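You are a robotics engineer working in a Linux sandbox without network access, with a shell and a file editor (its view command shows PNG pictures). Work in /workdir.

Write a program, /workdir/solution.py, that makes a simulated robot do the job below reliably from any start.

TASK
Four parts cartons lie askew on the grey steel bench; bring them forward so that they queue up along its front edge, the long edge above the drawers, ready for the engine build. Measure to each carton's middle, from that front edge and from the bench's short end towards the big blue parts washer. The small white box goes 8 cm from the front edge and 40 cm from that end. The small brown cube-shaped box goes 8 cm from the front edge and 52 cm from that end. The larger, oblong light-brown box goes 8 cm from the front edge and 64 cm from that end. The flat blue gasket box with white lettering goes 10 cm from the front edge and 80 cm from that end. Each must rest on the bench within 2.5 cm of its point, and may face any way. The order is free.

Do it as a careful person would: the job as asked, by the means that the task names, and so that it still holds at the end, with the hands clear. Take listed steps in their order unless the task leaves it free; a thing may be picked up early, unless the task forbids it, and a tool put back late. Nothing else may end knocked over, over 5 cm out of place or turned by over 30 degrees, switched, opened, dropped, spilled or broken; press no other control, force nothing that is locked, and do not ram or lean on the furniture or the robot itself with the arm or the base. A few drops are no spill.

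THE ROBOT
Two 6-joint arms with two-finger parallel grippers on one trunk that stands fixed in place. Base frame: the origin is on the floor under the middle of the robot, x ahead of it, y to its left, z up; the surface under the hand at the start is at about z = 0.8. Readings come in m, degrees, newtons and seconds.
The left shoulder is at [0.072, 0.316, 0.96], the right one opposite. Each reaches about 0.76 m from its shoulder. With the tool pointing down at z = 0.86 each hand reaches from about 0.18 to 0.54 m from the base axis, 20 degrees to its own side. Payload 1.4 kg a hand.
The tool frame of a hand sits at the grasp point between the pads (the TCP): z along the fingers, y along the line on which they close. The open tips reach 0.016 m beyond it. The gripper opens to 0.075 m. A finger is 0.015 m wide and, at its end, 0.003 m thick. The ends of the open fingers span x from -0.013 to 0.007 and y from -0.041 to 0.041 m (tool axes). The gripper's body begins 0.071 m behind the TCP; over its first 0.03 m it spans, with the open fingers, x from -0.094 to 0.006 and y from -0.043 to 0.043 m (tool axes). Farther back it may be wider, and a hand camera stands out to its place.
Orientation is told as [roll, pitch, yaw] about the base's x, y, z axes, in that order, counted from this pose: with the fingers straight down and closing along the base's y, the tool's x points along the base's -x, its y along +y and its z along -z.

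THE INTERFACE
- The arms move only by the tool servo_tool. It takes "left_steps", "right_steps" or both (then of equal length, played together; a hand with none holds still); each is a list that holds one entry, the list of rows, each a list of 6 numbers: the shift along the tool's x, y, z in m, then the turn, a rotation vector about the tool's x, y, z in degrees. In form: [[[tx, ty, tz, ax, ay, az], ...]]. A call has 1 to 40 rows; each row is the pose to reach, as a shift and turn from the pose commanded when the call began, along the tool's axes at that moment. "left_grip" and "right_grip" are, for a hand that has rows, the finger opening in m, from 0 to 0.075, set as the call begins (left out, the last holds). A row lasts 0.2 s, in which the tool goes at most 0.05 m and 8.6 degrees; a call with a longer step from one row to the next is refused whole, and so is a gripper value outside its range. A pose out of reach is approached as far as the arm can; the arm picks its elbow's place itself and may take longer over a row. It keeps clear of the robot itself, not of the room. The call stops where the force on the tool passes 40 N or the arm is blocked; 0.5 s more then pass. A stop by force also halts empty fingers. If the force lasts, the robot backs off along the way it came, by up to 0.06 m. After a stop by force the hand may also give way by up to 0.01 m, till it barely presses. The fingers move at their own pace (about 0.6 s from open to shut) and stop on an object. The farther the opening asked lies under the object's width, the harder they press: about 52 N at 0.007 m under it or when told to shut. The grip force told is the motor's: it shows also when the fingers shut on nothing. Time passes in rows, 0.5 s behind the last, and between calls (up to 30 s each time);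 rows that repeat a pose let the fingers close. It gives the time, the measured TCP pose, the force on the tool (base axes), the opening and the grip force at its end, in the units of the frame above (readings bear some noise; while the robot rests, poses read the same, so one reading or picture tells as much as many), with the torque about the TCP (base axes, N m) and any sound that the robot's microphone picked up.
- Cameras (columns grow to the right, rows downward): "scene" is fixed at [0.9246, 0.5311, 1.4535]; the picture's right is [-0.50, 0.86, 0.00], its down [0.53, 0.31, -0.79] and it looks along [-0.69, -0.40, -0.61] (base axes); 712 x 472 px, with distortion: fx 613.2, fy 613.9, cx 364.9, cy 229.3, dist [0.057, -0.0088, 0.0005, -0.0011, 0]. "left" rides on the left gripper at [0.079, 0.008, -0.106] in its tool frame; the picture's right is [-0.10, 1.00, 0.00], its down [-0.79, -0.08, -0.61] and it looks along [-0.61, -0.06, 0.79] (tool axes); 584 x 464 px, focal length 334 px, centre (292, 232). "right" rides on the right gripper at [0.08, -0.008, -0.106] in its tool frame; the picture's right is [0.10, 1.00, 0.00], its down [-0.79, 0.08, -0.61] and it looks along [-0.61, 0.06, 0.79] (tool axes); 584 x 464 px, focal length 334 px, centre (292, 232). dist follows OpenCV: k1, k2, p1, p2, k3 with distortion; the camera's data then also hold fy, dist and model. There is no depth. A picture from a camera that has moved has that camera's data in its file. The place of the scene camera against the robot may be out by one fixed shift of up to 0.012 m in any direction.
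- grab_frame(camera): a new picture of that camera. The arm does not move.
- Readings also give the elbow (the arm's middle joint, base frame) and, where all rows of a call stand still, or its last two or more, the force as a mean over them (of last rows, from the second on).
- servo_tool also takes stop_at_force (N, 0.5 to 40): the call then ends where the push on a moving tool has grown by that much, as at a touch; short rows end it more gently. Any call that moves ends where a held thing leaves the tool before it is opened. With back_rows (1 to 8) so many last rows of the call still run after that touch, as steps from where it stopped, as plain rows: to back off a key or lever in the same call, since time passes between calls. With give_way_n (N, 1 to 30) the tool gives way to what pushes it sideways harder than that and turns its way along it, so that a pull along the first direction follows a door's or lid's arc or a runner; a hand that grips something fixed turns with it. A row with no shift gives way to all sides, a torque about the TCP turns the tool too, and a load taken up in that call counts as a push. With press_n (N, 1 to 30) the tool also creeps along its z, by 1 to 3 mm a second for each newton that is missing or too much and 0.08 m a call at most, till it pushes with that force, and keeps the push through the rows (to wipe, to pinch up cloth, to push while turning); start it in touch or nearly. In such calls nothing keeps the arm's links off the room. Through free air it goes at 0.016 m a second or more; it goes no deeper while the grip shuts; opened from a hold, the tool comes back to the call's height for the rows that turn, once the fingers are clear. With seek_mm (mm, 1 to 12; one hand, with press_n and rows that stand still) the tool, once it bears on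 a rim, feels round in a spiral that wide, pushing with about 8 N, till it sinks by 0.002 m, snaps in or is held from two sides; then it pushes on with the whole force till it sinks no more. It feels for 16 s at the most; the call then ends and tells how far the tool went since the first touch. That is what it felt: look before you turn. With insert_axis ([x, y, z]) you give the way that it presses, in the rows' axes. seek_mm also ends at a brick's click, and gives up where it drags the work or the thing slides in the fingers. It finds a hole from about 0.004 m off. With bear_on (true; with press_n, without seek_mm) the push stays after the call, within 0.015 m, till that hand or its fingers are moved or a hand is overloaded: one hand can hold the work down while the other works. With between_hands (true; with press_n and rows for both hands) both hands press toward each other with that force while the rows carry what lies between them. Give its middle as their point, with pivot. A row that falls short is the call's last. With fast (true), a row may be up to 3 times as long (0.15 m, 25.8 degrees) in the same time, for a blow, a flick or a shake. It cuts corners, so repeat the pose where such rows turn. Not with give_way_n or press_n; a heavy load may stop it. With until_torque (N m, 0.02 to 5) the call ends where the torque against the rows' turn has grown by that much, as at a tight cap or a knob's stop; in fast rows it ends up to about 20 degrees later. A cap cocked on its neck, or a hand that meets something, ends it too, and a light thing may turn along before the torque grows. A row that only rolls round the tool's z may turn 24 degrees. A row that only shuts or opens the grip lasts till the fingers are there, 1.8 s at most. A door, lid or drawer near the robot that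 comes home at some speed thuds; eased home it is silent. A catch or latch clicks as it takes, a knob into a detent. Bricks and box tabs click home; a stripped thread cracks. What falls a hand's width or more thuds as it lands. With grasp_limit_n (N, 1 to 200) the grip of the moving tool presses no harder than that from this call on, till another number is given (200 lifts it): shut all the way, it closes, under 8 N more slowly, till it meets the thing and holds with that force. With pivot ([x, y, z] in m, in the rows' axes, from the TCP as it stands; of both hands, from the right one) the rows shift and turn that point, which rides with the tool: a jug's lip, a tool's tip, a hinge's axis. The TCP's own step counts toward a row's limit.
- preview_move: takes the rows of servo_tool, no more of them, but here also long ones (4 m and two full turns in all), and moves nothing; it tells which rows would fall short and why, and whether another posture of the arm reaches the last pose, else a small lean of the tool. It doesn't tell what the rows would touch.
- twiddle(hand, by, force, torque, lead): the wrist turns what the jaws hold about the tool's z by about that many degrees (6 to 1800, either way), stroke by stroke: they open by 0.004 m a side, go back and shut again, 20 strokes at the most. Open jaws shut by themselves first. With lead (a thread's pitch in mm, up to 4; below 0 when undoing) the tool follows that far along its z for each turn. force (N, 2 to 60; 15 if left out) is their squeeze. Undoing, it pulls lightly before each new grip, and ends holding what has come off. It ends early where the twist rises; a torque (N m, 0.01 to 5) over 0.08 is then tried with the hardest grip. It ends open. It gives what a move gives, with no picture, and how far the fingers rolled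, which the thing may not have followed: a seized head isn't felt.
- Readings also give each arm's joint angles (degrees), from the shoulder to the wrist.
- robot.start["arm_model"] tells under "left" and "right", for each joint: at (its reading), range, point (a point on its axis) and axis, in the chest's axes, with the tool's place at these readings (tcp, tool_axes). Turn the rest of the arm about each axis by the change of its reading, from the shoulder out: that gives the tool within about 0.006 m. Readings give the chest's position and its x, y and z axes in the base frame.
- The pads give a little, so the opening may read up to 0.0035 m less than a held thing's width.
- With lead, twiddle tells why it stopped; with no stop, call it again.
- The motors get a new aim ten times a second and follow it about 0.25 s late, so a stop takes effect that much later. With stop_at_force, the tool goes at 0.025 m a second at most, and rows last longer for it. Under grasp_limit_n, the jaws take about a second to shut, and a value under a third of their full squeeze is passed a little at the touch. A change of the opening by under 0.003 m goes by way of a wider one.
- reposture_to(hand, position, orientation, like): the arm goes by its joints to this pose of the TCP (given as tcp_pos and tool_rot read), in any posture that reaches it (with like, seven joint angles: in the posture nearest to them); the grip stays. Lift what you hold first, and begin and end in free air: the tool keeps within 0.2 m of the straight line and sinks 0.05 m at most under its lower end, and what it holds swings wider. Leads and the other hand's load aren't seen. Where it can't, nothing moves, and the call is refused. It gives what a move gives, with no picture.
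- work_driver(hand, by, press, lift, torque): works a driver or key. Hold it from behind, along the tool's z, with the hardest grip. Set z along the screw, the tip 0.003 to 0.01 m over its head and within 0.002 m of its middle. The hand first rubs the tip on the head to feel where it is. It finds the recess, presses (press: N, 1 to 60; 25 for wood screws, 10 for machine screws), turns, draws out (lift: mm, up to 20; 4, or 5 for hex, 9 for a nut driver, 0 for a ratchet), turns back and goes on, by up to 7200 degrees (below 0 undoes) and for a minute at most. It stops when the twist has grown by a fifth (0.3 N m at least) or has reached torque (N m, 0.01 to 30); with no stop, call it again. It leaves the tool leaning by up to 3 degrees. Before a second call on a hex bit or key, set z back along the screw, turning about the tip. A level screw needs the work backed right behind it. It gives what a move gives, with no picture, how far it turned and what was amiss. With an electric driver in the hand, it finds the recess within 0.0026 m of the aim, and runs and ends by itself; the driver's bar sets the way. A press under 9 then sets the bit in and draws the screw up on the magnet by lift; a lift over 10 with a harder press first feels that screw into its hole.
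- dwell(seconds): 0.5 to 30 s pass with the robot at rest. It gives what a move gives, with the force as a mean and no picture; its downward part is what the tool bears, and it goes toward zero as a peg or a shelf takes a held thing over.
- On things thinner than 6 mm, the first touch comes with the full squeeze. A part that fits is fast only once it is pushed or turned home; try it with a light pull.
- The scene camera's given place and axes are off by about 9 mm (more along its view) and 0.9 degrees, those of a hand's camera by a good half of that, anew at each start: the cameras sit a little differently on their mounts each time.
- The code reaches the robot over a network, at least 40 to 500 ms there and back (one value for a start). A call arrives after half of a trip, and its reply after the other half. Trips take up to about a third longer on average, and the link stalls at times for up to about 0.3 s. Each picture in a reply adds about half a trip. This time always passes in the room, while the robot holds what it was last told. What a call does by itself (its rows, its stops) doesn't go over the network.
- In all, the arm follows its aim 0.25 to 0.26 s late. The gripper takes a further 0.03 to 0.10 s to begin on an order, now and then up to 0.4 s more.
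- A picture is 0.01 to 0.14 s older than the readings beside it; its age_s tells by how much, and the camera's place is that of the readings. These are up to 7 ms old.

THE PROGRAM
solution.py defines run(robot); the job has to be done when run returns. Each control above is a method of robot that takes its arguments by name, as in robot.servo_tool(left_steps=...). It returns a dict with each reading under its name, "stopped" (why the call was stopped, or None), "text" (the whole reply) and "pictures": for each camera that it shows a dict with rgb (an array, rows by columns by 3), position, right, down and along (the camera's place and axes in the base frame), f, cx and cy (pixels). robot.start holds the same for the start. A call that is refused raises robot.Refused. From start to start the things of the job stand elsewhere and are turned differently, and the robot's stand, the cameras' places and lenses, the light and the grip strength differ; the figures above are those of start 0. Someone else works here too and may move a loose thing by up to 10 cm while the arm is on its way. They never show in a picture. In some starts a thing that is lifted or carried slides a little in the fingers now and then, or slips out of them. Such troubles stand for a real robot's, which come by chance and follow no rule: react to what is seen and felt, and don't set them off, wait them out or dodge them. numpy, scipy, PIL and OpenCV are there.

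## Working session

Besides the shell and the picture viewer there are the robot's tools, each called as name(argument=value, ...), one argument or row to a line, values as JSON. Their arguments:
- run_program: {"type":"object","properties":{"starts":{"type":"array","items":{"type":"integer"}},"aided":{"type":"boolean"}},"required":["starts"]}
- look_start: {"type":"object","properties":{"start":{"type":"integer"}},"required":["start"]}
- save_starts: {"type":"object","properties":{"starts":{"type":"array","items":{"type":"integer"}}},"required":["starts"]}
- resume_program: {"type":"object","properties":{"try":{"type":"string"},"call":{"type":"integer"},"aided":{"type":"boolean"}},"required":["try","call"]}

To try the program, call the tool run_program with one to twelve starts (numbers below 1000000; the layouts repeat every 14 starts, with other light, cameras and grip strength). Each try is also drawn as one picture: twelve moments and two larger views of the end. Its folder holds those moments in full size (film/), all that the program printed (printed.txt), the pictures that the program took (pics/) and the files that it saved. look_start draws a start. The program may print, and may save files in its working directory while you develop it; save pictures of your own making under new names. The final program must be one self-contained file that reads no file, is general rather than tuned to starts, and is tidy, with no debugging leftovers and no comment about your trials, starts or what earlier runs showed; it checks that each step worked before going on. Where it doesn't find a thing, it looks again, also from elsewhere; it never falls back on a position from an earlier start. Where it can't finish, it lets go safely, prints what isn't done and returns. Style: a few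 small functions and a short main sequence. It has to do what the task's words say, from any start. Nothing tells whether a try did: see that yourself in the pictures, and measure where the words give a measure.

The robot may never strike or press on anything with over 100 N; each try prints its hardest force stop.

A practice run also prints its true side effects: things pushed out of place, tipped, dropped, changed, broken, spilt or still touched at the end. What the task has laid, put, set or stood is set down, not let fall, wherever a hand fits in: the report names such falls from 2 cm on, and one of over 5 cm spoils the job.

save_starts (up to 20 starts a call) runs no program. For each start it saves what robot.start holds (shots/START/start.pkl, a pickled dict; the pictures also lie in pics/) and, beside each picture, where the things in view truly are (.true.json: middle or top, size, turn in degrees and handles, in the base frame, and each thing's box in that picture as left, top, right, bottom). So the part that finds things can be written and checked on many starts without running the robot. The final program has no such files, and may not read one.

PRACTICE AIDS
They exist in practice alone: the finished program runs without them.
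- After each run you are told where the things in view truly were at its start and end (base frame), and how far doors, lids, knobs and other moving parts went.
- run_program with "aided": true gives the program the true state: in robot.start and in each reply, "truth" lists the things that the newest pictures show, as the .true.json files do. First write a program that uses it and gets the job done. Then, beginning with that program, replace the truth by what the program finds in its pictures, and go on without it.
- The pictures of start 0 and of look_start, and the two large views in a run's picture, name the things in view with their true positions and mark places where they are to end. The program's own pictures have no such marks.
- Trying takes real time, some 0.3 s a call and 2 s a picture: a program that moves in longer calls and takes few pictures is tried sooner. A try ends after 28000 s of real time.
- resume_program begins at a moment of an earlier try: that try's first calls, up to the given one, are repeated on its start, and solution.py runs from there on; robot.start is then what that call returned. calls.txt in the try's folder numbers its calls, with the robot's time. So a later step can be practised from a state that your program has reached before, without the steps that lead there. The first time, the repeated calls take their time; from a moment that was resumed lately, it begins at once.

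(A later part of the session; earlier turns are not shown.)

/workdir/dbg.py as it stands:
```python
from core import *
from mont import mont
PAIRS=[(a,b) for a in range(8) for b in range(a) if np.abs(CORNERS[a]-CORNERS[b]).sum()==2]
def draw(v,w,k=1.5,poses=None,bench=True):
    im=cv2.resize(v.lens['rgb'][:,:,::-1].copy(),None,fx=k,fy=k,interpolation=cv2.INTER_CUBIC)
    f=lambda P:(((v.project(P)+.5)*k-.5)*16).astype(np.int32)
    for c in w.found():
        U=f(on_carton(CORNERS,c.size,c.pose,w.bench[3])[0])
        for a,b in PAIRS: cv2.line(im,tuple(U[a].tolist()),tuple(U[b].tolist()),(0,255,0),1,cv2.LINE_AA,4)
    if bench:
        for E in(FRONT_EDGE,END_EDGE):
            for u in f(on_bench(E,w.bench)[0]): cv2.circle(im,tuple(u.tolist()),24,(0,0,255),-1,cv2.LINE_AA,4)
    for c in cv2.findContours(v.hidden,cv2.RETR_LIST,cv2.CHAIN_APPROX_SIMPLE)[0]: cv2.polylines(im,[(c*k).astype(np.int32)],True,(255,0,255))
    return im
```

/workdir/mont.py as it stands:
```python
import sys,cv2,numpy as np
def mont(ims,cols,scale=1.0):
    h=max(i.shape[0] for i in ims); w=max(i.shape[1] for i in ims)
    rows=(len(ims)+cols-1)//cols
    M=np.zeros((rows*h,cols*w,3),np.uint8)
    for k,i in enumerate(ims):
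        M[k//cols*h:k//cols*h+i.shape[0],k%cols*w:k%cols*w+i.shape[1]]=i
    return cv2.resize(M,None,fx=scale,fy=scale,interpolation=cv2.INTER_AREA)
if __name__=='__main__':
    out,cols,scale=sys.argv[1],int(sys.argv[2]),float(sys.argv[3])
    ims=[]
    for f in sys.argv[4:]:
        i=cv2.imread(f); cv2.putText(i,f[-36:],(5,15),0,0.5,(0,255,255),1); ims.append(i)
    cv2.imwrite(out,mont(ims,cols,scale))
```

run_program(
  starts=[1407,1408,1409,1410,1411,1412,1413],
)

```text
start 1407: the program ran to its end; ended at 256 s after 116 calls; force stops 0; side effects: none; picture: runs/019_start1407/film.png
truly, at the start (base frame, m): dowel box middle [0.486, 0.502, 0.812], turned 134.0 degrees; assembly bench top [0.61, 0.09, 0.8], turned -90.0 degrees; seal box middle [0.481, 0.255, 0.834], turned 127.0 degrees; bearing box middle [0.45, 0.151, 0.827], turned -70.0 degrees; gasket box middle [0.372, -0.167, 0.815], turned -110.0 degrees; torque wrench middle [0.553, -0.337, 0.818], turned 89.0 degrees; fastener drawer middle [0.441, -0.195, 0.682], slid to 0.0 (shut 0.0, open 0.36); breaker bar middle [0.625, -0.266, 0.818], turned 90.0 degrees; socket middle [0.55, -0.49, 0.845], turned 89.0 degrees; torque setting grip middle [0.557, -0.099, 0.815], turned to 200.0 degrees (shut 0.0, open 300.0); socket middle [0.625, -0.49, 0.844], turned 90.0 degrees; socket middle [0.695, -0.22, 0.82], turned -90.0 degrees; socket middle [0.695, -0.17, 0.82], turned -90.0 degrees; new valve lifter middle [0.685, -0.05, 0.824], turned -90.0 degrees; tester reset button middle [0.815, -0.345, 0.845], slid to -0.0 (shut 0.0, open 0.004); sponge middle [0.57, 0.61, 0.816]
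truly, at the end (base frame, m): dowel box middle [0.332, 0.356, 0.812], turned 134.0 degrees; assembly bench top [0.61, 0.09, 0.8], turned -90.0 degrees; seal box middle [0.335, 0.232, 0.834], turned 126.0 degrees; bearing box middle [0.337, 0.112, 0.827], turned -53.0 degrees; gasket box middle [0.354, -0.045, 0.815], turned -110.0 degrees; socket middle [0.55, -0.49, 0.845], turned 89.0 degrees
truly, parts that move: fastener drawer slides from 0 (shut) to 360 (open) mm: 0 at the start, 0 to 0 on the way, 0 at the end; torque setting grip turns from 0 (shut) to 300 (open) degrees: 200 at the start, 200 to 200 on the way, 200 at the end; tester reset button slides from 0 (shut) to 4 (open) mm: -0 at the start, -0 to -0 on the way, -0 at the end; gasket drawer slides from 0 (shut) to 360 (open) mm: 0 at the start, 0 to 0 on the way, 0 at the end; number 2 connecting rod turns from -28 (shut) to 28 (open) degrees: 28 at the start, 28 to 28 on the way, 28 at the end; number 1 connecting rod turns from -28 (shut) to 28 (open) degrees: 28 at the start, 28 to 28 on the way, 28 at the end
Done: the blue gasket box was last seen 0.4 cm from its point
Done: the light-brown box was last seen 0.6 cm from its point
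Done: the brown cube was last seen 0.4 cm from its point
Done: the white box was last seen 0.7 cm from its point

start 1408: the program ran to its end; ended at 236 s after 126 calls; force stops 0; side effects: none; picture: runs/019_start1408/film.png
truly, at the start (base frame, m): dowel box middle [0.526, 0.366, 0.812], turned 82.0 degrees; assembly bench top [0.66, 0.04, 0.8], turned -90.0 degrees; seal box middle [0.506, 0.24, 0.834], turned -21.0 degrees; bearing box middle [0.514, 0.139, 0.827], turned -70.0 degrees; gasket box middle [0.418, -0.263, 0.815], turned -110.0 degrees; torque setting grip middle [0.607, -0.149, 0.815], turned to 200.0 degrees (shut 0.0, open 300.0); fastener drawer middle [0.491, -0.245, 0.682], slid to 0.0 (shut 0.0, open 0.36); sponge middle [0.62, 0.56, 0.816]
truly, at the end (base frame, m): dowel box middle [0.382, 0.296, 0.812], turned 89.0 degrees; assembly bench top [0.66, 0.04, 0.8], turned -90.0 degrees; seal box middle [0.383, 0.181, 0.834], turned -21.0 degrees; bearing box middle [0.386, 0.062, 0.827], turned -74.0 degrees; gasket box middle [0.401, -0.096, 0.815], turned -110.0 degrees
truly, parts that move: torque setting grip turns from 0 (shut) to 300 (open) degrees: 200 at the start, 200 to 200 on the way, 200 at the end; fastener drawer slides from 0 (shut) to 360 (open) mm: 0 at the start, 0 to 0 on the way, 0 at the end; gasket drawer slides from 0 (shut) to 360 (open) mm: 0 at the start, 0 to 0 on the way, 0 at the end; number 2 connecting rod turns from -28 (shut) to 28 (open) degrees: 28 at the start, 28 to 28 on the way, 28 at the end; number 1 connecting rod turns from -28 (shut) to 28 (open) degrees: 28 at the start, 28 to 28 on the way, 28 at the end
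While moving the white box: it is not where it was seen
Done: the blue gasket box was last seen 0.2 cm from its point
Done: the light-brown box was last seen 0.5 cm from its point
Done: the brown cube was last seen 0.2 cm from its point
Done: the white box was last seen 0.4 cm from its point

start 1409: the program ran to its end; ended at 253 s after 116 calls; force stops 0; side effects: none; picture: runs/019_start1409/film.png
truly, at the start (base frame, m): dowel box middle [0.574, 0.346, 0.812], turned -174.0 degrees; assembly bench top [0.71, -0.01, 0.8], turned -90.0 degrees; seal box middle [0.584, 0.227, 0.834], turned -25.0 degrees; bearing box middle [0.562, 0.071, 0.827], turned -70.0 degrees; gasket box middle [0.477, -0.275, 0.815], turned -110.0 degrees
truly, at the end (base frame, m): dowel box middle [0.432, 0.248, 0.812], turned -174.0 degrees; assembly bench top [0.71, -0.01, 0.8], turned -90.0 degrees; seal box middle [0.434, 0.128, 0.834], turned -24.0 degrees; bearing box middle [0.438, 0.01, 0.827], turned -66.0 degrees; gasket box middle [0.452, -0.148, 0.815], turned -109.0 degrees
truly, parts that move: torque setting grip turns from 0 (shut) to 300 (open) degrees: 200 at the start, 200 to 200 on the way, 200 at the end; fastener drawer slides from 0 (shut) to 360 (open) mm: 0 at the start, 0 to 0 on the way, 0 at the end; gasket drawer slides from 0 (shut) to 360 (open) mm: 0 at the start, 0 to 0 on the way, 0 at the end; number 2 connecting rod turns from -28 (shut) to 28 (open) degrees: 28 at the start, 28 to 28 on the way, 28 at the end; number 1 connecting rod turns from -28 (shut) to 28 (open) degrees: 28 at the start, 28 to 28 on the way, 28 at the end
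Done: the blue gasket box was last seen 0.2 cm from its point
Done: the light-brown box was last seen 0.6 cm from its point
Done: the brown cube was last seen 0.3 cm from its point
Done: the white box was last seen 0.1 cm from its point

start 1410: the program ran to its end; ended at 248 s after 119 calls; force stops 0; side effects: none; picture: runs/019_start1410/film.png
truly, at the start (base frame, m): dowel box middle [0.538, 0.417, 0.812], turned -118.0 degrees; assembly bench top [0.66, 0.04, 0.8], turned -90.0 degrees; seal box middle [0.505, 0.205, 0.834], turned 133.0 degrees; bearing box middle [0.535, 0.099, 0.827], turned -70.0 degrees; gasket box middle [0.421, -0.334, 0.815], turned -110.0 degrees; torque setting grip middle [0.607, -0.149, 0.815], turned to 200.0 degrees (shut 0.0, open 300.0); fastener drawer middle [0.491, -0.245, 0.682], slid to 0.0 (shut 0.0, open 0.36); sponge middle [0.62, 0.56, 0.816]
truly, at the end (base frame, m): dowel box middle [0.385, 0.297, 0.812], turned -119.0 degrees; assembly bench top [0.66, 0.04, 0.8], turned -90.0 degrees; seal box middle [0.384, 0.179, 0.834], turned 133.0 degrees; bearing box middle [0.382, 0.059, 0.827], turned -50.0 degrees; gasket box middle [0.403, -0.101, 0.815], turned -110.0 degrees
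truly, parts that move: torque setting grip turns from 0 (shut) to 300 (open) degrees: 200 at the start, 200 to 200 on the way, 200 at the end; fastener drawer slides from 0 (shut) to 360 (open) mm: 0 at the start, 0 to 0 on the way, 0 at the end; gasket drawer slides from 0 (shut) to 360 (open) mm: 0 at the start, 0 to 0 on the way, 0 at the end; number 2 connecting rod turns from -28 (shut) to 28 (open) degrees: 28 at the start, 28 to 28 on the way, 28 at the end; number 1 connecting rod turns from -28 (shut) to 28 (open) degrees: 28 at the start, 28 to 28 on the way, 28 at the end
Done: the blue gasket box was last seen 0.3 cm from its point
Done: the light-brown box was last seen 0.2 cm from its point
Done: the brown cube was last seen 0.2 cm from its point
Done: the white box was last seen 0.4 cm from its point

start 1411: the program ran to its end; ended at 252 s after 126 calls; force stops 0; side effects: none; picture: runs/019_start1411/film.png
truly, at the start (base frame, m): dowel box middle [0.513, 0.419, 0.812], turned -107.0 degrees; assembly bench top [0.66, 0.04, 0.8], turned -90.0 degrees; seal box middle [0.537, 0.233, 0.834], turned -107.0 degrees; bearing box middle [0.532, 0.108, 0.827], turned -70.0 degrees; gasket box middle [0.435, -0.359, 0.815], turned -110.0 degrees; torque setting grip middle [0.607, -0.149, 0.815], turned to 200.0 degrees (shut 0.0, open 300.0); paste brush middle [0.62, 0.262, 0.805], turned -85.0 degrees; gasket drawer middle [0.491, 0.325, 0.682], slid to 0.0 (shut 0.0, open 0.36); fastener drawer middle [0.491, -0.245, 0.682], slid to 0.0 (shut 0.0, open 0.36)
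truly, at the end (base frame, m): dowel box middle [0.384, 0.3, 0.812], turned -107.0 degrees; assembly bench top [0.66, 0.04, 0.8], turned -90.0 degrees; seal box middle [0.382, 0.18, 0.834], turned -107.0 degrees; bearing box middle [0.38, 0.058, 0.827], turned -56.0 degrees; gasket box middle [0.407, -0.108, 0.815], turned -108.0 degrees
truly, parts that move: torque setting grip turns from 0 (shut) to 300 (open) degrees: 200 at the start, 200 to 200 on the way, 200 at the end; gasket drawer slides from 0 (shut) to 360 (open) mm: 0 at the start, 0 to 0 on the way, 0 at the end; fastener drawer slides from 0 (shut) to 360 (open) mm: 0 at the start, 0 to 0 on the way, 0 at the end; number 2 connecting rod turns from -28 (shut) to 28 (open) degrees: 28 at the start, 28 to 28 on the way, 28 at the end; number 1 connecting rod turns from -28 (shut) to 28 (open) degrees: 28 at the start, 28 to 28 on the way, 28 at the end
While moving the blue gasket box: it is not where it was seen
Done: the blue gasket box was last seen 0.9 cm from its point
Done: the light-brown box was last seen 0.2 cm from its point
Done: the brown cube was last seen 0.2 cm from its point
Done: the white box was last seen 0.3 cm from its point

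start 1412: the program ran to its end; ended at 233 s after 121 calls; force stops 0; side effects: none; picture: runs/019_start1412/film.png
truly, at the start (base frame, m): dowel box middle [0.549, 0.412, 0.812], turned -139.0 degrees; assembly bench top [0.71, 0.04, 0.8], turned -90.0 degrees; seal box middle [0.553, 0.199, 0.834], turned -103.0 degrees; bearing box middle [0.54, 0.046, 0.827], turned -70.0 degrees; gasket box middle [0.479, -0.397, 0.815], turned -110.0 degrees; torque setting grip middle [0.657, -0.149, 0.815], turned to 200.0 degrees (shut 0.0, open 300.0)
truly, at the end (base frame, m): dowel box middle [0.434, 0.302, 0.812], turned -140.0 degrees; assembly bench top [0.71, 0.04, 0.8], turned -90.0 degrees; seal box middle [0.435, 0.18, 0.834], turned -103.0 degrees; bearing box middle [0.441, 0.057, 0.827], turned -49.0 degrees; gasket box middle [0.453, -0.102, 0.815], turned -109.0 degrees
truly, parts that move: torque setting grip turns from 0 (shut) to 300 (open) degrees: 200 at the start, 200 to 200 on the way, 200 at the end; gasket drawer slides from 0 (shut) to 360 (open) mm: 0 at the start, 0 to 0 on the way, 0 at the end; fastener drawer slides from 0 (shut) to 360 (open) mm: 0 at the start, 0 to 0 on the way, 0 at the end; tester reset button slides from 0 (shut) to 4 (open) mm: -0 at the start, -0 to -0 on the way, -0 at the end; number 2 connecting rod turns from -28 (shut) to 28 (open) degrees: 28 at the start, 28 to 28 on the way, 28 at the end; number 1 connecting rod turns from -28 (shut) to 28 (open) degrees: 28 at the start, 28 to 28 on the way, 28 at the end
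Done: the blue gasket box was last seen 0.3 cm from its point
Done: the light-brown box was last seen 1.0 cm from its point
Done: the brown cube was last seen 0.4 cm from its point
Done: the white box was last seen 0.4 cm from its point

start 1413: the program ran to its end; ended at 231 s after 126 calls; force stops 0; side effects: none; picture: runs/019_start1413/film.png
truly, at the start (base frame, m): dowel box middle [0.527, 0.315, 0.812], turned 20.0 degrees; assembly bench top [0.66, 0.04, 0.8], turned -90.0 degrees; seal box middle [0.51, 0.225, 0.834], turned 115.0 degrees; bearing box middle [0.536, -0.009, 0.827], turned -70.0 degrees; gasket box middle [0.443, -0.321, 0.815], turned -110.0 degrees; torque setting grip middle [0.607, -0.149, 0.815], turned to 200.0 degrees (shut 0.0, open 300.0); fastener drawer middle [0.491, -0.245, 0.682], slid to 0.0 (shut 0.0, open 0.36); sponge middle [0.62, 0.56, 0.816]
truly, at the end (base frame, m): dowel box middle [0.386, 0.298, 0.812], turned 20.0 degrees; assembly bench top [0.66, 0.04, 0.8], turned -90.0 degrees; seal box middle [0.384, 0.177, 0.834], turned 112.0 degrees; bearing box middle [0.384, 0.058, 0.827], turned -29.0 degrees; gasket box middle [0.404, -0.102, 0.815], turned -110.0 degrees
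truly, parts that move: torque setting grip turns from 0 (shut) to 300 (open) degrees: 200 at the start, 200 to 200 on the way, 200 at the end; fastener drawer slides from 0 (shut) to 360 (open) mm: 0 at the start, 0 to 0 on the way, 0 at the end; gasket drawer slides from 0 (shut) to 360 (open) mm: 0 at the start, 0 to 0 on the way, 0 at the end; number 2 connecting rod turns from -28 (shut) to 28 (open) degrees: 28 at the start, 28 to 28 on the way, 28 at the end; tester reset button slides from 0 (shut) to 4 (open) mm: -0 at the start, -0 to -0 on the way, -0 at the end
While moving the brown cube: it is not where it was seen
Done: the blue gasket box was last seen 0.4 cm from its point
Done: the light-brown box was last seen 0.4 cm from its point
Done: the brown cube was last seen 0.5 cm from its point
Done: the white box was last seen 0.5 cm from its point
```

View /workdir/runs/018_start1403/film.png

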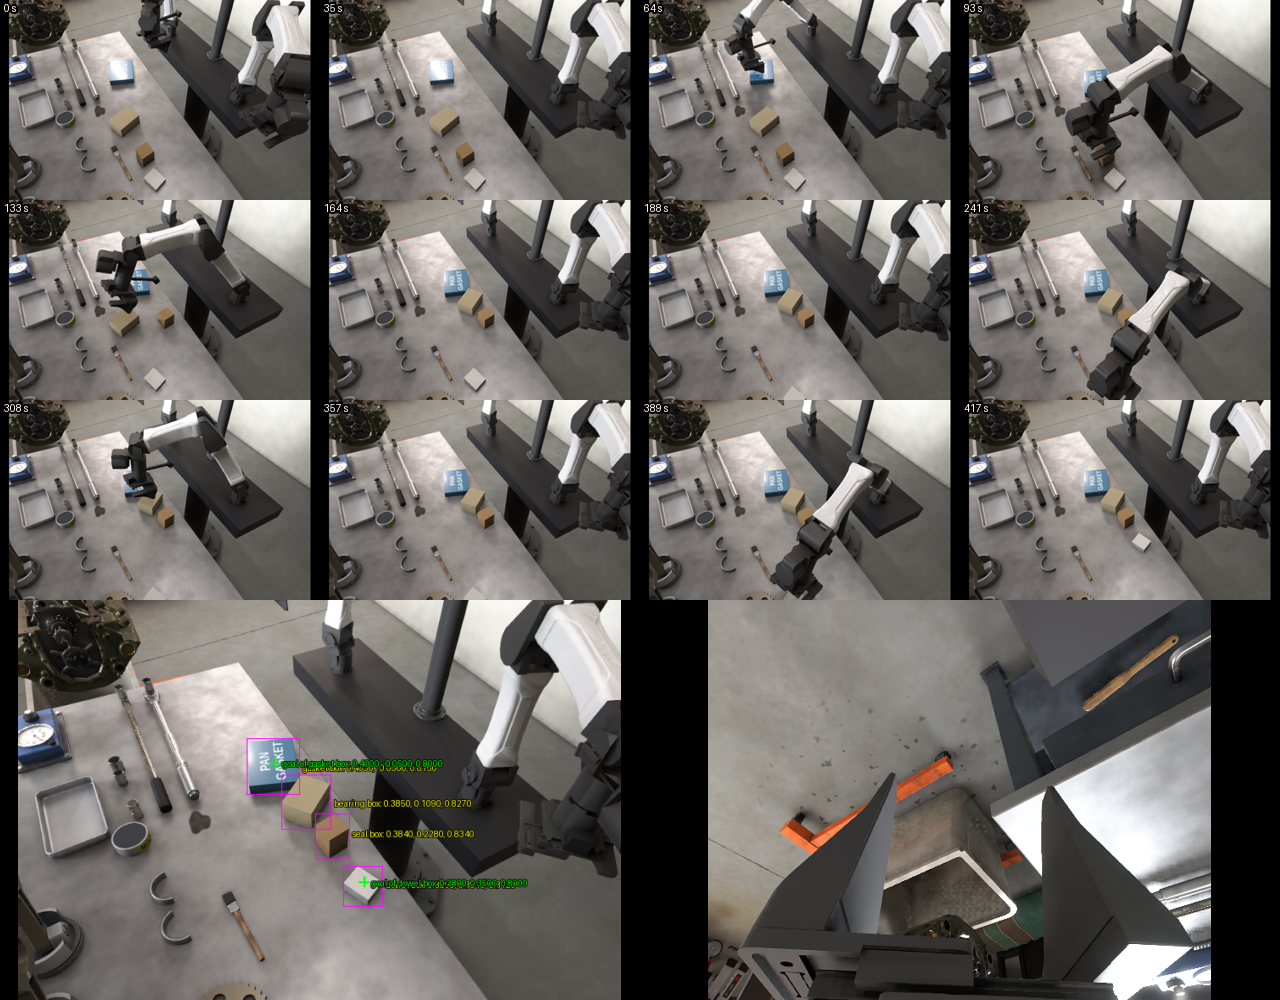

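run_program(
  starts=[52117,80342,193655,270981,333338,418206,507773,612450,745019,861234,902587,987651],
)

```text
start 52117: the program ran to its end; ended at 116 s after 44 calls; force stops 0; side effects: none; picture: runs/020_start52117/film.png
truly, at the start (base frame, m): dowel box middle [0.574, 0.346, 0.812], turned -174.0 degrees; assembly bench top [0.71, -0.01, 0.8], turned -90.0 degrees; seal box middle [0.584, 0.227, 0.834], turned -25.0 degrees; bearing box middle [0.562, 0.071, 0.827], turned -70.0 degrees; gasket box middle [0.477, -0.275, 0.815], turned -110.0 degrees
truly, at the end (base frame, m): dowel box middle [0.574, 0.346, 0.812], turned -174.0 degrees; assembly bench top [0.71, -0.01, 0.8], turned -90.0 degrees; seal box middle [0.584, 0.227, 0.834], turned -25.0 degrees; bearing box middle [0.562, 0.071, 0.827], turned -70.0 degrees; gasket box middle [0.477, -0.275, 0.815], turned -110.0 degrees
truly, parts that move: torque setting grip turns from 0 (shut) to 300 (open) degrees: 200 at the start, 200 to 200 on the way, 200 at the end; fastener drawer slides from 0 (shut) to 360 (open) mm: 0 at the start, 0 to 0 on the way, 0 at the end; gasket drawer slides from 0 (shut) to 360 (open) mm: 0 at the start, 0 to 0 on the way, 0 at the end
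While looking: the pictures disagree about the bench's edges
While looking: the pictures disagree about the bench's edges
While looking: the pictures disagree about the bench's edges
Not done: the blue gasket box or its point is not found
Not done: the light-brown box or its point is not found
Not done: the brown cube or its point is not found
Not done: the white box or its point is not found

start 80342: the program ran to its end; ended at 297 s after 148 calls; force stops 0; side effects: none; picture: runs/020_start80342/film.png
truly, at the start (base frame, m): dowel box middle [0.538, 0.417, 0.812], turned -118.0 degrees; assembly bench top [0.66, 0.04, 0.8], turned -90.0 degrees; seal box middle [0.505, 0.205, 0.834], turned 133.0 degrees; bearing box middle [0.535, 0.099, 0.827], turned -70.0 degrees; gasket box middle [0.421, -0.334, 0.815], turned -110.0 degrees; torque setting grip middle [0.607, -0.149, 0.815], turned to 200.0 degrees (shut 0.0, open 300.0); fastener drawer middle [0.491, -0.245, 0.682], slid to 0.0 (shut 0.0, open 0.36); sponge middle [0.62, 0.56, 0.816]
truly, at the end (base frame, m): dowel box middle [0.384, 0.3, 0.812], turned -118.0 degrees; assembly bench top [0.66, 0.04, 0.8], turned -90.0 degrees; seal box middle [0.385, 0.178, 0.834], turned 133.0 degrees; bearing box middle [0.384, 0.061, 0.827], turned -32.0 degrees; gasket box middle [0.403, -0.101, 0.815], turned -109.0 degrees
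truly, parts that move: torque setting grip turns from 0 (shut) to 300 (open) degrees: 200 at the start, 200 to 200 on the way, 200 at the end; fastener drawer slides from 0 (shut) to 360 (open) mm: 0 at the start, 0 to 0 on the way, 0 at the end; gasket drawer slides from 0 (shut) to 360 (open) mm: 0 at the start, 0 to 0 on the way, 0 at the end; number 2 connecting rod turns from -28 (shut) to 28 (open) degrees: 28 at the start, 28 to 28 on the way, 28 at the end; number 1 connecting rod turns from -28 (shut) to 28 (open) degrees: 28 at the start, 28 to 28 on the way, 28 at the end
While moving the light-brown box: it is not where it was seen
Done: the blue gasket box was last seen 0.3 cm from its point
Done: the light-brown box was last seen 0.2 cm from its point
Done: the brown cube was last seen 0.3 cm from its point
Done: the white box was last seen 0.2 cm from its point

start 193655: the program ran to its end; ended at 246 s after 133 calls; force stops 0; side effects: none; picture: runs/020_start193655/film.png
truly, at the start (base frame, m): dowel box middle [0.486, 0.502, 0.812], turned 134.0 degrees; assembly bench top [0.61, 0.09, 0.8], turned -90.0 degrees; seal box middle [0.481, 0.255, 0.834], turned 127.0 degrees; bearing box middle [0.45, 0.151, 0.827], turned -70.0 degrees; gasket box middle [0.372, -0.167, 0.815], turned -110.0 degrees; torque wrench middle [0.553, -0.337, 0.818], turned 89.0 degrees; fastener drawer middle [0.441, -0.195, 0.682], slid to 0.0 (shut 0.0, open 0.36); socket middle [0.55, -0.49, 0.845], turned 89.0 degrees; breaker bar middle [0.625, -0.266, 0.818], turned 90.0 degrees; torque setting grip middle [0.557, -0.099, 0.815], turned to 200.0 degrees (shut 0.0, open 300.0); socket middle [0.625, -0.49, 0.844], turned 90.0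 degrees; socket middle [0.695, -0.22, 0.82], turned -90.0 degrees; socket middle [0.695, -0.17, 0.82], turned -90.0 degrees; new valve lifter middle [0.685, -0.05, 0.824], turned -90.0 degrees; gasket drawer middle [0.441, 0.375, 0.682], slid to 0.0 (shut 0.0, open 0.36); sponge middle [0.57, 0.61, 0.816]
truly, at the end (base frame, m): dowel box middle [0.334, 0.356, 0.812], turned 133.0 degrees; assembly bench top [0.61, 0.09, 0.8], turned -90.0 degrees; seal box middle [0.337, 0.235, 0.834], turned 126.0 degrees; bearing box middle [0.339, 0.115, 0.827], turned -62.0 degrees; gasket box middle [0.351, -0.047, 0.815], turned -110.0 degrees
truly, parts that move: fastener drawer slides from 0 (shut) to 360 (open) mm: 0 at the start, 0 to 0 on the way, 0 at the end; torque setting grip turns from 0 (shut) to 300 (open) degrees: 200 at the start, 200 to 200 on the way, 200 at the end; gasket drawer slides from 0 (shut) to 360 (open) mm: 0 at the start, 0 to 0 on the way, 0 at the end; number 2 connecting rod turns from -28 (shut) to 28 (open) degrees: 28 at the start, 28 to 28 on the way, 28 at the end; number 1 connecting rod turns from -28 (shut) to 28 (open) degrees: 28 at the start, 28 to 28 on the way, 28 at the end
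While moving the white box: stopped in row 6 (left hand): the held thing left the tool; the commanded pose is now the measured one
Done: the blue gasket box was last seen 0.2 cm from its point
Done: the light-brown box was last seen 0.9 cm from its point
Done: the brown cube was last seen 0.7 cm from its point
Done: the white box was last seen 0.6 cm from its point

start 270981: the program ran to its end; ended at 314 s after 170 calls; force stops 0; side effects: none; picture: runs/020_start270981/film.png
truly, at the start (base frame, m): dowel box middle [0.513, 0.419, 0.812], turned -107.0 degrees; assembly bench top [0.66, 0.04, 0.8], turned -90.0 degrees; seal box middle [0.537, 0.233, 0.834], turned -107.0 degrees; bearing box middle [0.532, 0.108, 0.827], turned -70.0 degrees; gasket box middle [0.435, -0.359, 0.815], turned -110.0 degrees; torque setting grip middle [0.607, -0.149, 0.815], turned to 200.0 degrees (shut 0.0, open 300.0); fastener drawer middle [0.491, -0.245, 0.682], slid to 0.0 (shut 0.0, open 0.36); sponge middle [0.62, 0.56, 0.816]
truly, at the end (base frame, m): dowel box middle [0.385, 0.303, 0.812], turned -108.0 degrees; assembly bench top [0.66, 0.04, 0.8], turned -90.0 degrees; seal box middle [0.383, 0.181, 0.834], turned -107.0 degrees; bearing box middle [0.392, 0.066, 0.827], turned -49.0 degrees; gasket box middle [0.399, -0.092, 0.815], turned -107.0 degrees
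truly, parts that move: torque setting grip turns from 0 (shut) to 300 (open) degrees: 200 at the start, 200 to 200 on the way, 200 at the end; fastener drawer slides from 0 (shut) to 360 (open) mm: 0 at the start, 0 to 0 on the way, 0 at the end; gasket drawer slides from 0 (shut) to 360 (open) mm: 0 at the start, 0 to 0 on the way, 0 at the end; tester reset button slides from 0 (shut) to 4 (open) mm: -0 at the start, -0 to -0 on the way, -0 at the end; number 2 connecting rod turns from -28 (shut) to 28 (open) degrees: 28 at the start, 28 to 28 on the way, 28 at the end; number 1 connecting rod turns from -28 (shut) to 28 (open) degrees: 28 at the start, 28 to 28 on the way, 28 at the end
While moving the blue gasket box: it is not where it was seen
Done: the blue gasket box was last seen 0.6 cm from its point
Done: the light-brown box was last seen 1.1 cm from its point
Done: the brown cube was last seen 0.1 cm from its point
Done: the white box was last seen 0.4 cm from its point

start 333338: the program ran to its end; ended at 275 s after 125 calls; force stops 0; side effects: none; picture: runs/020_start333338/film.png
truly, at the start (base frame, m): dowel box middle [0.549, 0.412, 0.812], turned -139.0 degrees; assembly bench top [0.71, 0.04, 0.8], turned -90.0 degrees; seal box middle [0.553, 0.199, 0.834], turned -103.0 degrees; bearing box middle [0.54, 0.046, 0.827], turned -70.0 degrees; gasket box middle [0.479, -0.397, 0.815], turned -110.0 degrees; torque setting grip middle [0.657, -0.149, 0.815], turned to 200.0 degrees (shut 0.0, open 300.0)
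truly, at the end (base frame, m): dowel box middle [0.435, 0.301, 0.812], turned -140.0 degrees; assembly bench top [0.71, 0.04, 0.8], turned -90.0 degrees; seal box middle [0.437, 0.179, 0.834], turned -103.0 degrees; bearing box middle [0.439, 0.063, 0.827], turned -56.0 degrees; gasket box middle [0.452, -0.104, 0.815], turned -110.0 degrees
truly, parts that move: torque setting grip turns from 0 (shut) to 300 (open) degrees: 200 at the start, 200 to 200 on the way, 200 at the end; gasket drawer slides from 0 (shut) to 360 (open) mm: 0 at the start, 0 to 0 on the way, 0 at the end; fastener drawer slides from 0 (shut) to 360 (open) mm: 0 at the start, 0 to 0 on the way, 0 at the end; tester reset button slides from 0 (shut) to 4 (open) mm: -0 at the start, -0 to -0 on the way, -0 at the end; number 2 connecting rod turns from -28 (shut) to 28 (open) degrees: 28 at the start, 28 to 28 on the way, 28 at the end; number 1 connecting rod turns from -28 (shut) to 28 (open) degrees: 28 at the start, 28 to 28 on the way, 28 at the end
While moving the light-brown box: it is not where it was seen
Done: the blue gasket box was last seen 0.3 cm from its point
Done: the light-brown box was last seen 0.9 cm from its point
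Done: the brown cube was last seen 0.6 cm from its point
Done: the white box was last seen 0.5 cm from its point

start 418206: the program ran to its end; ended at 247 s after 119 calls; force stops 0; side effects: none; picture: runs/020_start418206/film.png
truly, at the start (base frame, m): dowel box middle [0.549, 0.412, 0.812], turned -139.0 degrees; assembly bench top [0.71, 0.04, 0.8], turned -90.0 degrees; seal box middle [0.553, 0.199, 0.834], turned -103.0 degrees; bearing box middle [0.54, 0.046, 0.827], turned -70.0 degrees; gasket box middle [0.479, -0.397, 0.815], turned -110.0 degrees; gasket drawer middle [0.541, 0.325, 0.682], slid to 0.0 (shut 0.0, open 0.36); paste brush middle [0.67, 0.262, 0.805], turned -85.0 degrees; torque setting grip middle [0.657, -0.149, 0.815], turned to 200.0 degrees (shut 0.0, open 300.0)
truly, at the end (base frame, m): dowel box middle [0.434, 0.302, 0.812], turned -140.0 degrees; assembly bench top [0.71, 0.04, 0.8], turned -90.0 degrees; seal box middle [0.439, 0.182, 0.834], turned -104.0 degrees; bearing box middle [0.441, 0.06, 0.827], turned -45.0 degrees; gasket box middle [0.452, -0.102, 0.815], turned -109.0 degrees
truly, parts that move: gasket drawer slides from 0 (shut) to 360 (open) mm: 0 at the start, 0 to 0 on the way, 0 at the end; torque setting grip turns from 0 (shut) to 300 (open) degrees: 200 at the start, 200 to 200 on the way, 200 at the end; fastener drawer slides from 0 (shut) to 360 (open) mm: 0 at the start, 0 to 0 on the way, 0 at the end; tester reset button slides from 0 (shut) to 4 (open) mm: -0 at the start, -0 to -0 on the way, -0 at the end; number 2 connecting rod turns from -28 (shut) to 28 (open) degrees: 28 at the start, 28 to 28 on the way, 28 at the end
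Done: the blue gasket box was last seen 0.2 cm from its point
Done: the light-brown box was last seen 1.0 cm from its point
Done: the brown cube was last seen 0.9 cm from its point
Done: the white box was last seen 0.4 cm from its point

start 507773: the program ran to its end; ended at 247 s after 115 calls; force stops 0; side effects: none; picture: runs/020_start507773/film.png
truly, at the start (base frame, m): dowel box middle [0.486, 0.502, 0.812], turned 134.0 degrees; assembly bench top [0.61, 0.09, 0.8], turned -90.0 degrees; seal box middle [0.481, 0.255, 0.834], turned 127.0 degrees; bearing box middle [0.45, 0.151, 0.827], turned -70.0 degrees; gasket box middle [0.372, -0.167, 0.815], turned -110.0 degrees; torque wrench middle [0.553, -0.337, 0.818], turned 89.0 degrees; fastener drawer middle [0.441, -0.195, 0.682], slid to 0.0 (shut 0.0, open 0.36); socket middle [0.55, -0.49, 0.845], turned 89.0 degrees; breaker bar middle [0.625, -0.266, 0.818], turned 90.0 degrees; torque setting grip middle [0.557, -0.099, 0.815], turned to 200.0 degrees (shut 0.0, open 300.0); socket middle [0.625, -0.49, 0.844], turned 90.0 degrees; socket middle [0.695, -0.22, 0.82], turned -90.0 degrees; socket middle [0.695, -0.17, 0.82], turned -90.0 degrees; new valve lifter middle [0.685, -0.05, 0.824], turned -90.0 degrees; gasket drawer middle [0.441, 0.375, 0.682], slid to 0.0 (shut 0.0, open 0.36)
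truly, at the end (base frame, m): dowel box middle [0.333, 0.357, 0.812], turned 134.0 degrees; assembly bench top [0.61, 0.09, 0.8], turned -90.0 degrees; seal box middle [0.334, 0.234, 0.834], turned 126.0 degrees; bearing box middle [0.334, 0.109, 0.827], turned -64.0 degrees; gasket box middle [0.353, -0.048, 0.815], turned -110.0 degrees; socket middle [0.55, -0.49, 0.845], turned 89.0 degrees
truly, parts that move: fastener drawer slides from 0 (shut) to 360 (open) mm: 0 at the start, 0 to 0 on the way, 0 at the end; torque setting grip turns from 0 (shut) to 300 (open) degrees: 200 at the start, 200 to 200 on the way, 200 at the end; gasket drawer slides from 0 (shut) to 360 (open) mm: 0 at the start, 0 to 0 on the way, 0 at the end; number 1 connecting rod turns from -28 (shut) to 28 (open) degrees: 28 at the start, 28 to 28 on the way, 28 at the end; number 2 connecting rod turns from -28 (shut) to 28 (open) degrees: 28 at the start, 28 to 28 on the way, 28 at the end
Done: the blue gasket box was last seen 0.3 cm from its point
Done: the light-brown box was last seen 0.3 cm from its point
Done: the brown cube was last seen 0.6 cm from its point
Done: the white box was last seen 0.9 cm from its point

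start 612450: the program ran to its end; ended at 352 s after 171 calls; force stops 0; side effects: none; picture: runs/020_start612450/film.png
truly, at the start (base frame, m): dowel box middle [0.567, 0.269, 0.812], turned 163.0 degrees; assembly bench top [0.71, -0.01, 0.8], turned -90.0 degrees; seal box middle [0.548, 0.175, 0.834], turned 44.0 degrees; bearing box middle [0.537, -0.048, 0.827], turned -70.0 degrees; gasket box middle [0.481, -0.362, 0.815], turned -110.0 degrees
truly, at the end (base frame, m): dowel box middle [0.435, 0.248, 0.812], turned 163.0 degrees; assembly bench top [0.71, -0.01, 0.8], turned -90.0 degrees; seal box middle [0.438, 0.129, 0.834], turned 44.0 degrees; bearing box middle [0.445, 0.007, 0.827], turned -79.0 degrees; gasket box middle [0.454, -0.158, 0.815], turned -109.0 degrees
truly, parts that move: gasket drawer slides from 0 (shut) to 360 (open) mm: 0 at the start, 0 to 0 on the way, 0 at the end; torque setting grip turns from 0 (shut) to 300 (open) degrees: 200 at the start, 200 to 200 on the way, 200 at the end; fastener drawer slides from 0 (shut) to 360 (open) mm: 0 at the start, 0 to 0 on the way, 0 at the end; number 2 connecting rod turns from -28 (shut) to 28 (open) degrees: 28 at the start, 28 to 28 on the way, 28 at the end; tester reset button slides from 0 (shut) to 4 (open) mm: -0 at the start, -0 to -0 on the way, -0 at the end
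While moving the light-brown box: it is not where it was seen
Done: the blue gasket box was last seen 0.7 cm from its point
Done: the light-brown box was last seen 1.4 cm from its point
Done: the brown cube was last seen 0.7 cm from its point
Done: the white box was last seen 0.4 cm from its point

start 745019: the program ran to its end; ended at 233 s after 115 calls; force stops 0; side effects: none; picture: runs/020_start745019/film.png
truly, at the start (base frame, m): dowel box middle [0.574, 0.346, 0.812], turned -174.0 degrees; assembly bench top [0.71, -0.01, 0.8], turned -90.0 degrees; seal box middle [0.584, 0.227, 0.834], turned -25.0 degrees; bearing box middle [0.562, 0.071, 0.827], turned -70.0 degrees; gasket box middle [0.477, -0.275, 0.815], turned -110.0 degrees
truly, at the end (base frame, m): dowel box middle [0.431, 0.246, 0.812], turned -174.0 degrees; assembly bench top [0.71, -0.01, 0.8], turned -90.0 degrees; seal box middle [0.437, 0.126, 0.834], turned -25.0 degrees; bearing box middle [0.439, 0.009, 0.827], turned -71.0 degrees; gasket box middle [0.451, -0.148, 0.815], turned -109.0 degrees
truly, parts that move: torque setting grip turns from 0 (shut) to 300 (open) degrees: 200 at the start, 200 to 200 on the way, 200 at the end; fastener drawer slides from 0 (shut) to 360 (open) mm: 0 at the start, 0 to 0 on the way, 0 at the end; gasket drawer slides from 0 (shut) to 360 (open) mm: 0 at the start, 0 to 0 on the way, 0 at the end; number 2 connecting rod turns from -28 (shut) to 28 (open) degrees: 28 at the start, 28 to 28 on the way, 28 at the end; number 1 connecting rod turns from -28 (shut) to 28 (open) degrees: 28 at the start, 28 to 28 on the way, 28 at the end
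Done: the blue gasket box was last seen 0.1 cm from its point
Done: the light-brown box was last seen 0.8 cm from its point
Done: the brown cube was last seen 0.6 cm from its point
Done: the white box was last seen 0.2 cm from its point

start 861234: the program ran to its end; ended at 218 s after 118 calls; force stops 0; side effects: none; picture: runs/020_start861234/film.png
truly, at the start (base frame, m): dowel box middle [0.538, 0.417, 0.812], turned -118.0 degrees; assembly bench top [0.66, 0.04, 0.8], turned -90.0 degrees; seal box middle [0.505, 0.205, 0.834], turned 133.0 degrees; bearing box middle [0.535, 0.099, 0.827], turned -70.0 degrees; gasket box middle [0.421, -0.334, 0.815], turned -110.0 degrees; torque setting grip middle [0.607, -0.149, 0.815], turned to 200.0 degrees (shut 0.0, open 300.0); fastener drawer middle [0.491, -0.245, 0.682], slid to 0.0 (shut 0.0, open 0.36); sponge middle [0.62, 0.56, 0.816]
truly, at the end (base frame, m): dowel box middle [0.385, 0.297, 0.812], turned -119.0 degrees; assembly bench top [0.66, 0.04, 0.8], turned -90.0 degrees; seal box middle [0.388, 0.178, 0.834], turned 133.0 degrees; bearing box middle [0.385, 0.062, 0.827], turned -50.0 degrees; gasket box middle [0.405, -0.102, 0.815], turned -110.0 degrees
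truly, parts that move: torque setting grip turns from 0 (shut) to 300 (open) degrees: 200 at the start, 200 to 200 on the way, 200 at the end; fastener drawer slides from 0 (shut) to 360 (open) mm: 0 at the start, 0 to 0 on the way, 0 at the end; tester reset button slides from 0 (shut) to 4 (open) mm: -0 at the start, -0 to -0 on the way, -0 at the end; gasket drawer slides from 0 (shut) to 360 (open) mm: 0 at the start, 0 to 0 on the way, 0 at the end; number 2 connecting rod turns from -28 (shut) to 28 (open) degrees: 28 at the start, 28 to 28 on the way, 28 at the end; number 1 connecting rod turns from -28 (shut) to 28 (open) degrees: 28 at the start, 28 to 28 on the way, 28 at the end
Done: the blue gasket box was last seen 0.5 cm from its point
Done: the light-brown box was last seen 0.4 cm from its point
Done: the brown cube was last seen 0.7 cm from its point
Done: the white box was last seen 0.4 cm from its point

start 902587: the program ran to its end; ended at 369 s after 165 calls; force stops 0; side effects: none; picture: runs/020_start902587/film.png
truly, at the start (base frame, m): dowel box middle [0.486, 0.502, 0.812], turned 134.0 degrees; assembly bench top [0.61, 0.09, 0.8], turned -90.0 degrees; seal box middle [0.481, 0.255, 0.834], turned 127.0 degrees; bearing box middle [0.45, 0.151, 0.827], turned -70.0 degrees; gasket box middle [0.372, -0.167, 0.815], turned -110.0 degrees; torque wrench middle [0.553, -0.337, 0.818], turned 89.0 degrees; fastener drawer middle [0.441, -0.195, 0.682], slid to 0.0 (shut 0.0, open 0.36); socket middle [0.55, -0.49, 0.845], turned 89.0 degrees; breaker bar middle [0.625, -0.266, 0.818], turned 90.0 degrees; torque setting grip middle [0.557, -0.099, 0.815], turned to 200.0 degrees (shut 0.0, open 300.0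); socket middle [0.625, -0.49, 0.844], turned 90.0 degrees; socket middle [0.695, -0.22, 0.82], turned -90.0 degrees; socket middle [0.695, -0.17, 0.82], turned -90.0 degrees; new valve lifter middle [0.685, -0.05, 0.824], turned -90.0 degrees; tester reset button middle [0.815, -0.345, 0.845], slid to -0.0 (shut 0.0, open 0.004); sponge middle [0.57, 0.61, 0.816]
truly, at the end (base frame, m): dowel box middle [0.334, 0.354, 0.812], turned 128.0 degrees; assembly bench top [0.61, 0.09, 0.8], turned -90.0 degrees; seal box middle [0.334, 0.234, 0.834], turned 126.0 degrees; bearing box middle [0.341, 0.114, 0.827], turned -67.0 degrees; gasket box middle [0.354, -0.046, 0.815], turned -109.0 degrees; socket middle [0.55, -0.49, 0.845], turned 89.0 degrees
truly, parts that move: fastener drawer slides from 0 (shut) to 360 (open) mm: 0 at the start, 0 to 0 on the way, 0 at the end; torque setting grip turns from 0 (shut) to 300 (open) degrees: 200 at the start, 200 to 200 on the way, 200 at the end; tester reset button slides from 0 (shut) to 4 (open) mm: -0 at the start, -0 to -0 on the way, -0 at the end; gasket drawer slides from 0 (shut) to 360 (open) mm: 0 at the start, 0 to 0 on the way, 0 at the end; number 2 connecting rod turns from -28 (shut) to 28 (open) degrees: 28 at the start, 28 to 28 on the way, 28 at the end; number 1 connecting rod turns from -28 (shut) to 28 (open) degrees: 28 at the start, 28 to 28 on the way, 28 at the end
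While moving the white box: it is not where it was seen
Done: the blue gasket box was last seen 0.4 cm from its point
Done: the light-brown box was last seen 1.0 cm from its point
Done: the brown cube was last seen 0.5 cm from its point
Done: the white box was last seen 0.6 cm from its point

start 987651: the program ran to its end; ended at 320 s after 153 calls; force stops 0; side effects: none; picture: runs/020_start987651/film.png
truly, at the start (base frame, m): dowel box middle [0.486, 0.502, 0.812], turned 134.0 degrees; assembly bench top [0.61, 0.09, 0.8], turned -90.0 degrees; seal box middle [0.481, 0.255, 0.834], turned 127.0 degrees; bearing box middle [0.45, 0.151, 0.827], turned -70.0 degrees; gasket box middle [0.372, -0.167, 0.815], turned -110.0 degrees; torque wrench middle [0.553, -0.337, 0.818], turned 89.0 degrees; fastener drawer middle [0.441, -0.195, 0.682], slid to 0.0 (shut 0.0, open 0.36); socket middle [0.55, -0.49, 0.845], turned 89.0 degrees; breaker bar middle [0.625, -0.266, 0.818], turned 90.0 degrees; torque setting grip middle [0.557, -0.099, 0.815], turned to 200.0 degrees (shut 0.0, open 300.0); socket middle [0.695, -0.22, 0.82], turned -90.0 degrees; socket middle [0.695, -0.17, 0.82], turned -90.0 degrees; new valve lifter middle [0.685, -0.05, 0.824], turned -90.0 degrees; gasket drawer middle [0.441, 0.375, 0.682], slid to 0.0 (shut 0.0, open 0.36); sponge middle [0.57, 0.61, 0.816]
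truly, at the end (base frame, m): dowel box middle [0.334, 0.356, 0.812], turned 134.0 degrees; assembly bench top [0.61, 0.09, 0.8], turned -90.0 degrees; seal box middle [0.335, 0.231, 0.834], turned 126.0 degrees; bearing box middle [0.332, 0.106, 0.827], turned -60.0 degrees; gasket box middle [0.352, -0.049, 0.815], turned -110.0 degrees
truly, parts that move: fastener drawer slides from 0 (shut) to 360 (open) mm: 0 at the start, 0 to 0 on the way, 0 at the end; torque setting grip turns from 0 (shut) to 300 (open) degrees: 200 at the start, 200 to 200 on the way, 200 at the end; gasket drawer slides from 0 (shut) to 360 (open) mm: 0 at the start, 0 to 0 on the way, 0 at the end; number 2 connecting rod turns from -28 (shut) to 28 (open) degrees: 28 at the start, 28 to 28 on the way, 28 at the end; number 1 connecting rod turns from -28 (shut) to 28 (open) degrees: 28 at the start, 28 to 28 on the way, 28 at the end
Done: the blue gasket box was last seen 0.2 cm from its point
Done: the light-brown box was last seen 0.3 cm from its point
Done: the brown cube was last seen 0.5 cm from its point
Done: the white box was last seen 0.8 cm from its point
```

```bash
cd /workdir && export OMP_NUM_THREADS=1 OPENBLAS_NUM_THREADS=1; cp core.py core_v4.py; cat > pr.py <<'E'
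"""survey replay from a run's pics folder (no log needed)"""
import json,glob,sys,os
import core
from dbg import *
MOUNT={'left':([0.079,0.008,-0.106],[[-0.10,1.0,0],[-0.79,-0.08,-0.61],[-0.61,-0.06,0.79]]),'right':([0.08,-0.008,-0.106],[[0.10,1,0],[-0.79,0.08,-0.61],[-0.61,0.06,0.79]])}
def pics(d):
    for f in sorted(glob.glob(d+'/pics/*.png')):
        j=json.load(open(f[:-4]+'.json')); j['rgb']=cv2.imread(f)[...,::-1].copy()
        yield int(os.path.basename(f)[:3]),os.path.basename(f)[4:-4],j
if __name__=='__main__':
    for n,c,j in pics(sys.argv[1]): print(n,c,{k:v for k,v in j.items() if k!='rgb'} if n==0 else '')
E
python pr.py runs/020_start52117 | cut -c1-600 | head -12; head -12 runs/020_start52117/calls.txt | cut -c1-200; python - <<'E'
import cv2,glob,numpy as np
fs=sorted(glob.glob('runs/020_start52117/pics/*.png'))[3:7]
ims=[cv2.resize(cv2.imread(f),(640,480)) for f in fs]
cv2.imwrite('v/m.png',np.vstack([np.hstack(ims[:2]),np.hstack(ims[2:])])); print(fs)
E
```

```text
0 left {'position': [0.1534, 0.4964, 1.1163], 'right': [0.0904, 0.9958, 0.0109], 'down': [0.7866, -0.0781, 0.6125], 'along': [0.6107, -0.0468, -0.7904], 'f': 334.3, 'cx': 292.0, 'cy': 232.0, 'age_s': 0.028}
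0 right {'position': [0.182, -0.08, 1.117], 'right': [-0.1032, 0.9946, 0.0055], 'down': [0.7883, 0.0784, 0.6104], 'along': [0.6066, 0.0673, -0.7921], 'f': 334.3, 'cx': 292.0, 'cy': 232.0, 'age_s': 0.044}
0 scene {'position': [1.0205, -0.4387, 1.4018], 'right': [0.6329, 0.7743, 0.0], 'down': [0.4599, -0.3759, -0.8045], 'along': [-0.6229, 0.5092, -0.5939], 'f': 571.5, 'cx': 364.9, 'cy': 229.3, 'fy': 572.2, 'dist': [0.057, -0.0088, 0.0005, -0.0011, 0], 'model': 'radial', 'age_s': 0.122}
4 scene 
7 left 
9 left 
12 left 
16 right 
18 right 
21 scene 
22 scene 
25 left 
1 2.6 s servo_tool
2 6.8 s servo_tool
3 7.2 s grab_frame
4 15.0 s servo_tool
5 15.4 s grab_frame
6 18.2 s servo_tool
7 18.6 s grab_frame
8 22.4 s servo_tool
9 22.9 s grab_frame
10 27.1 s servo_tool
11 31.6 s servo_tool
12 32.0 s grab_frame
['runs/020_start52117/pics/004_scene.png', 'runs/020_start52117/pics/007_left.png', 'runs/020_start52117/pics/009_left.png', 'runs/020_start52117/pics/012_left.png']
```

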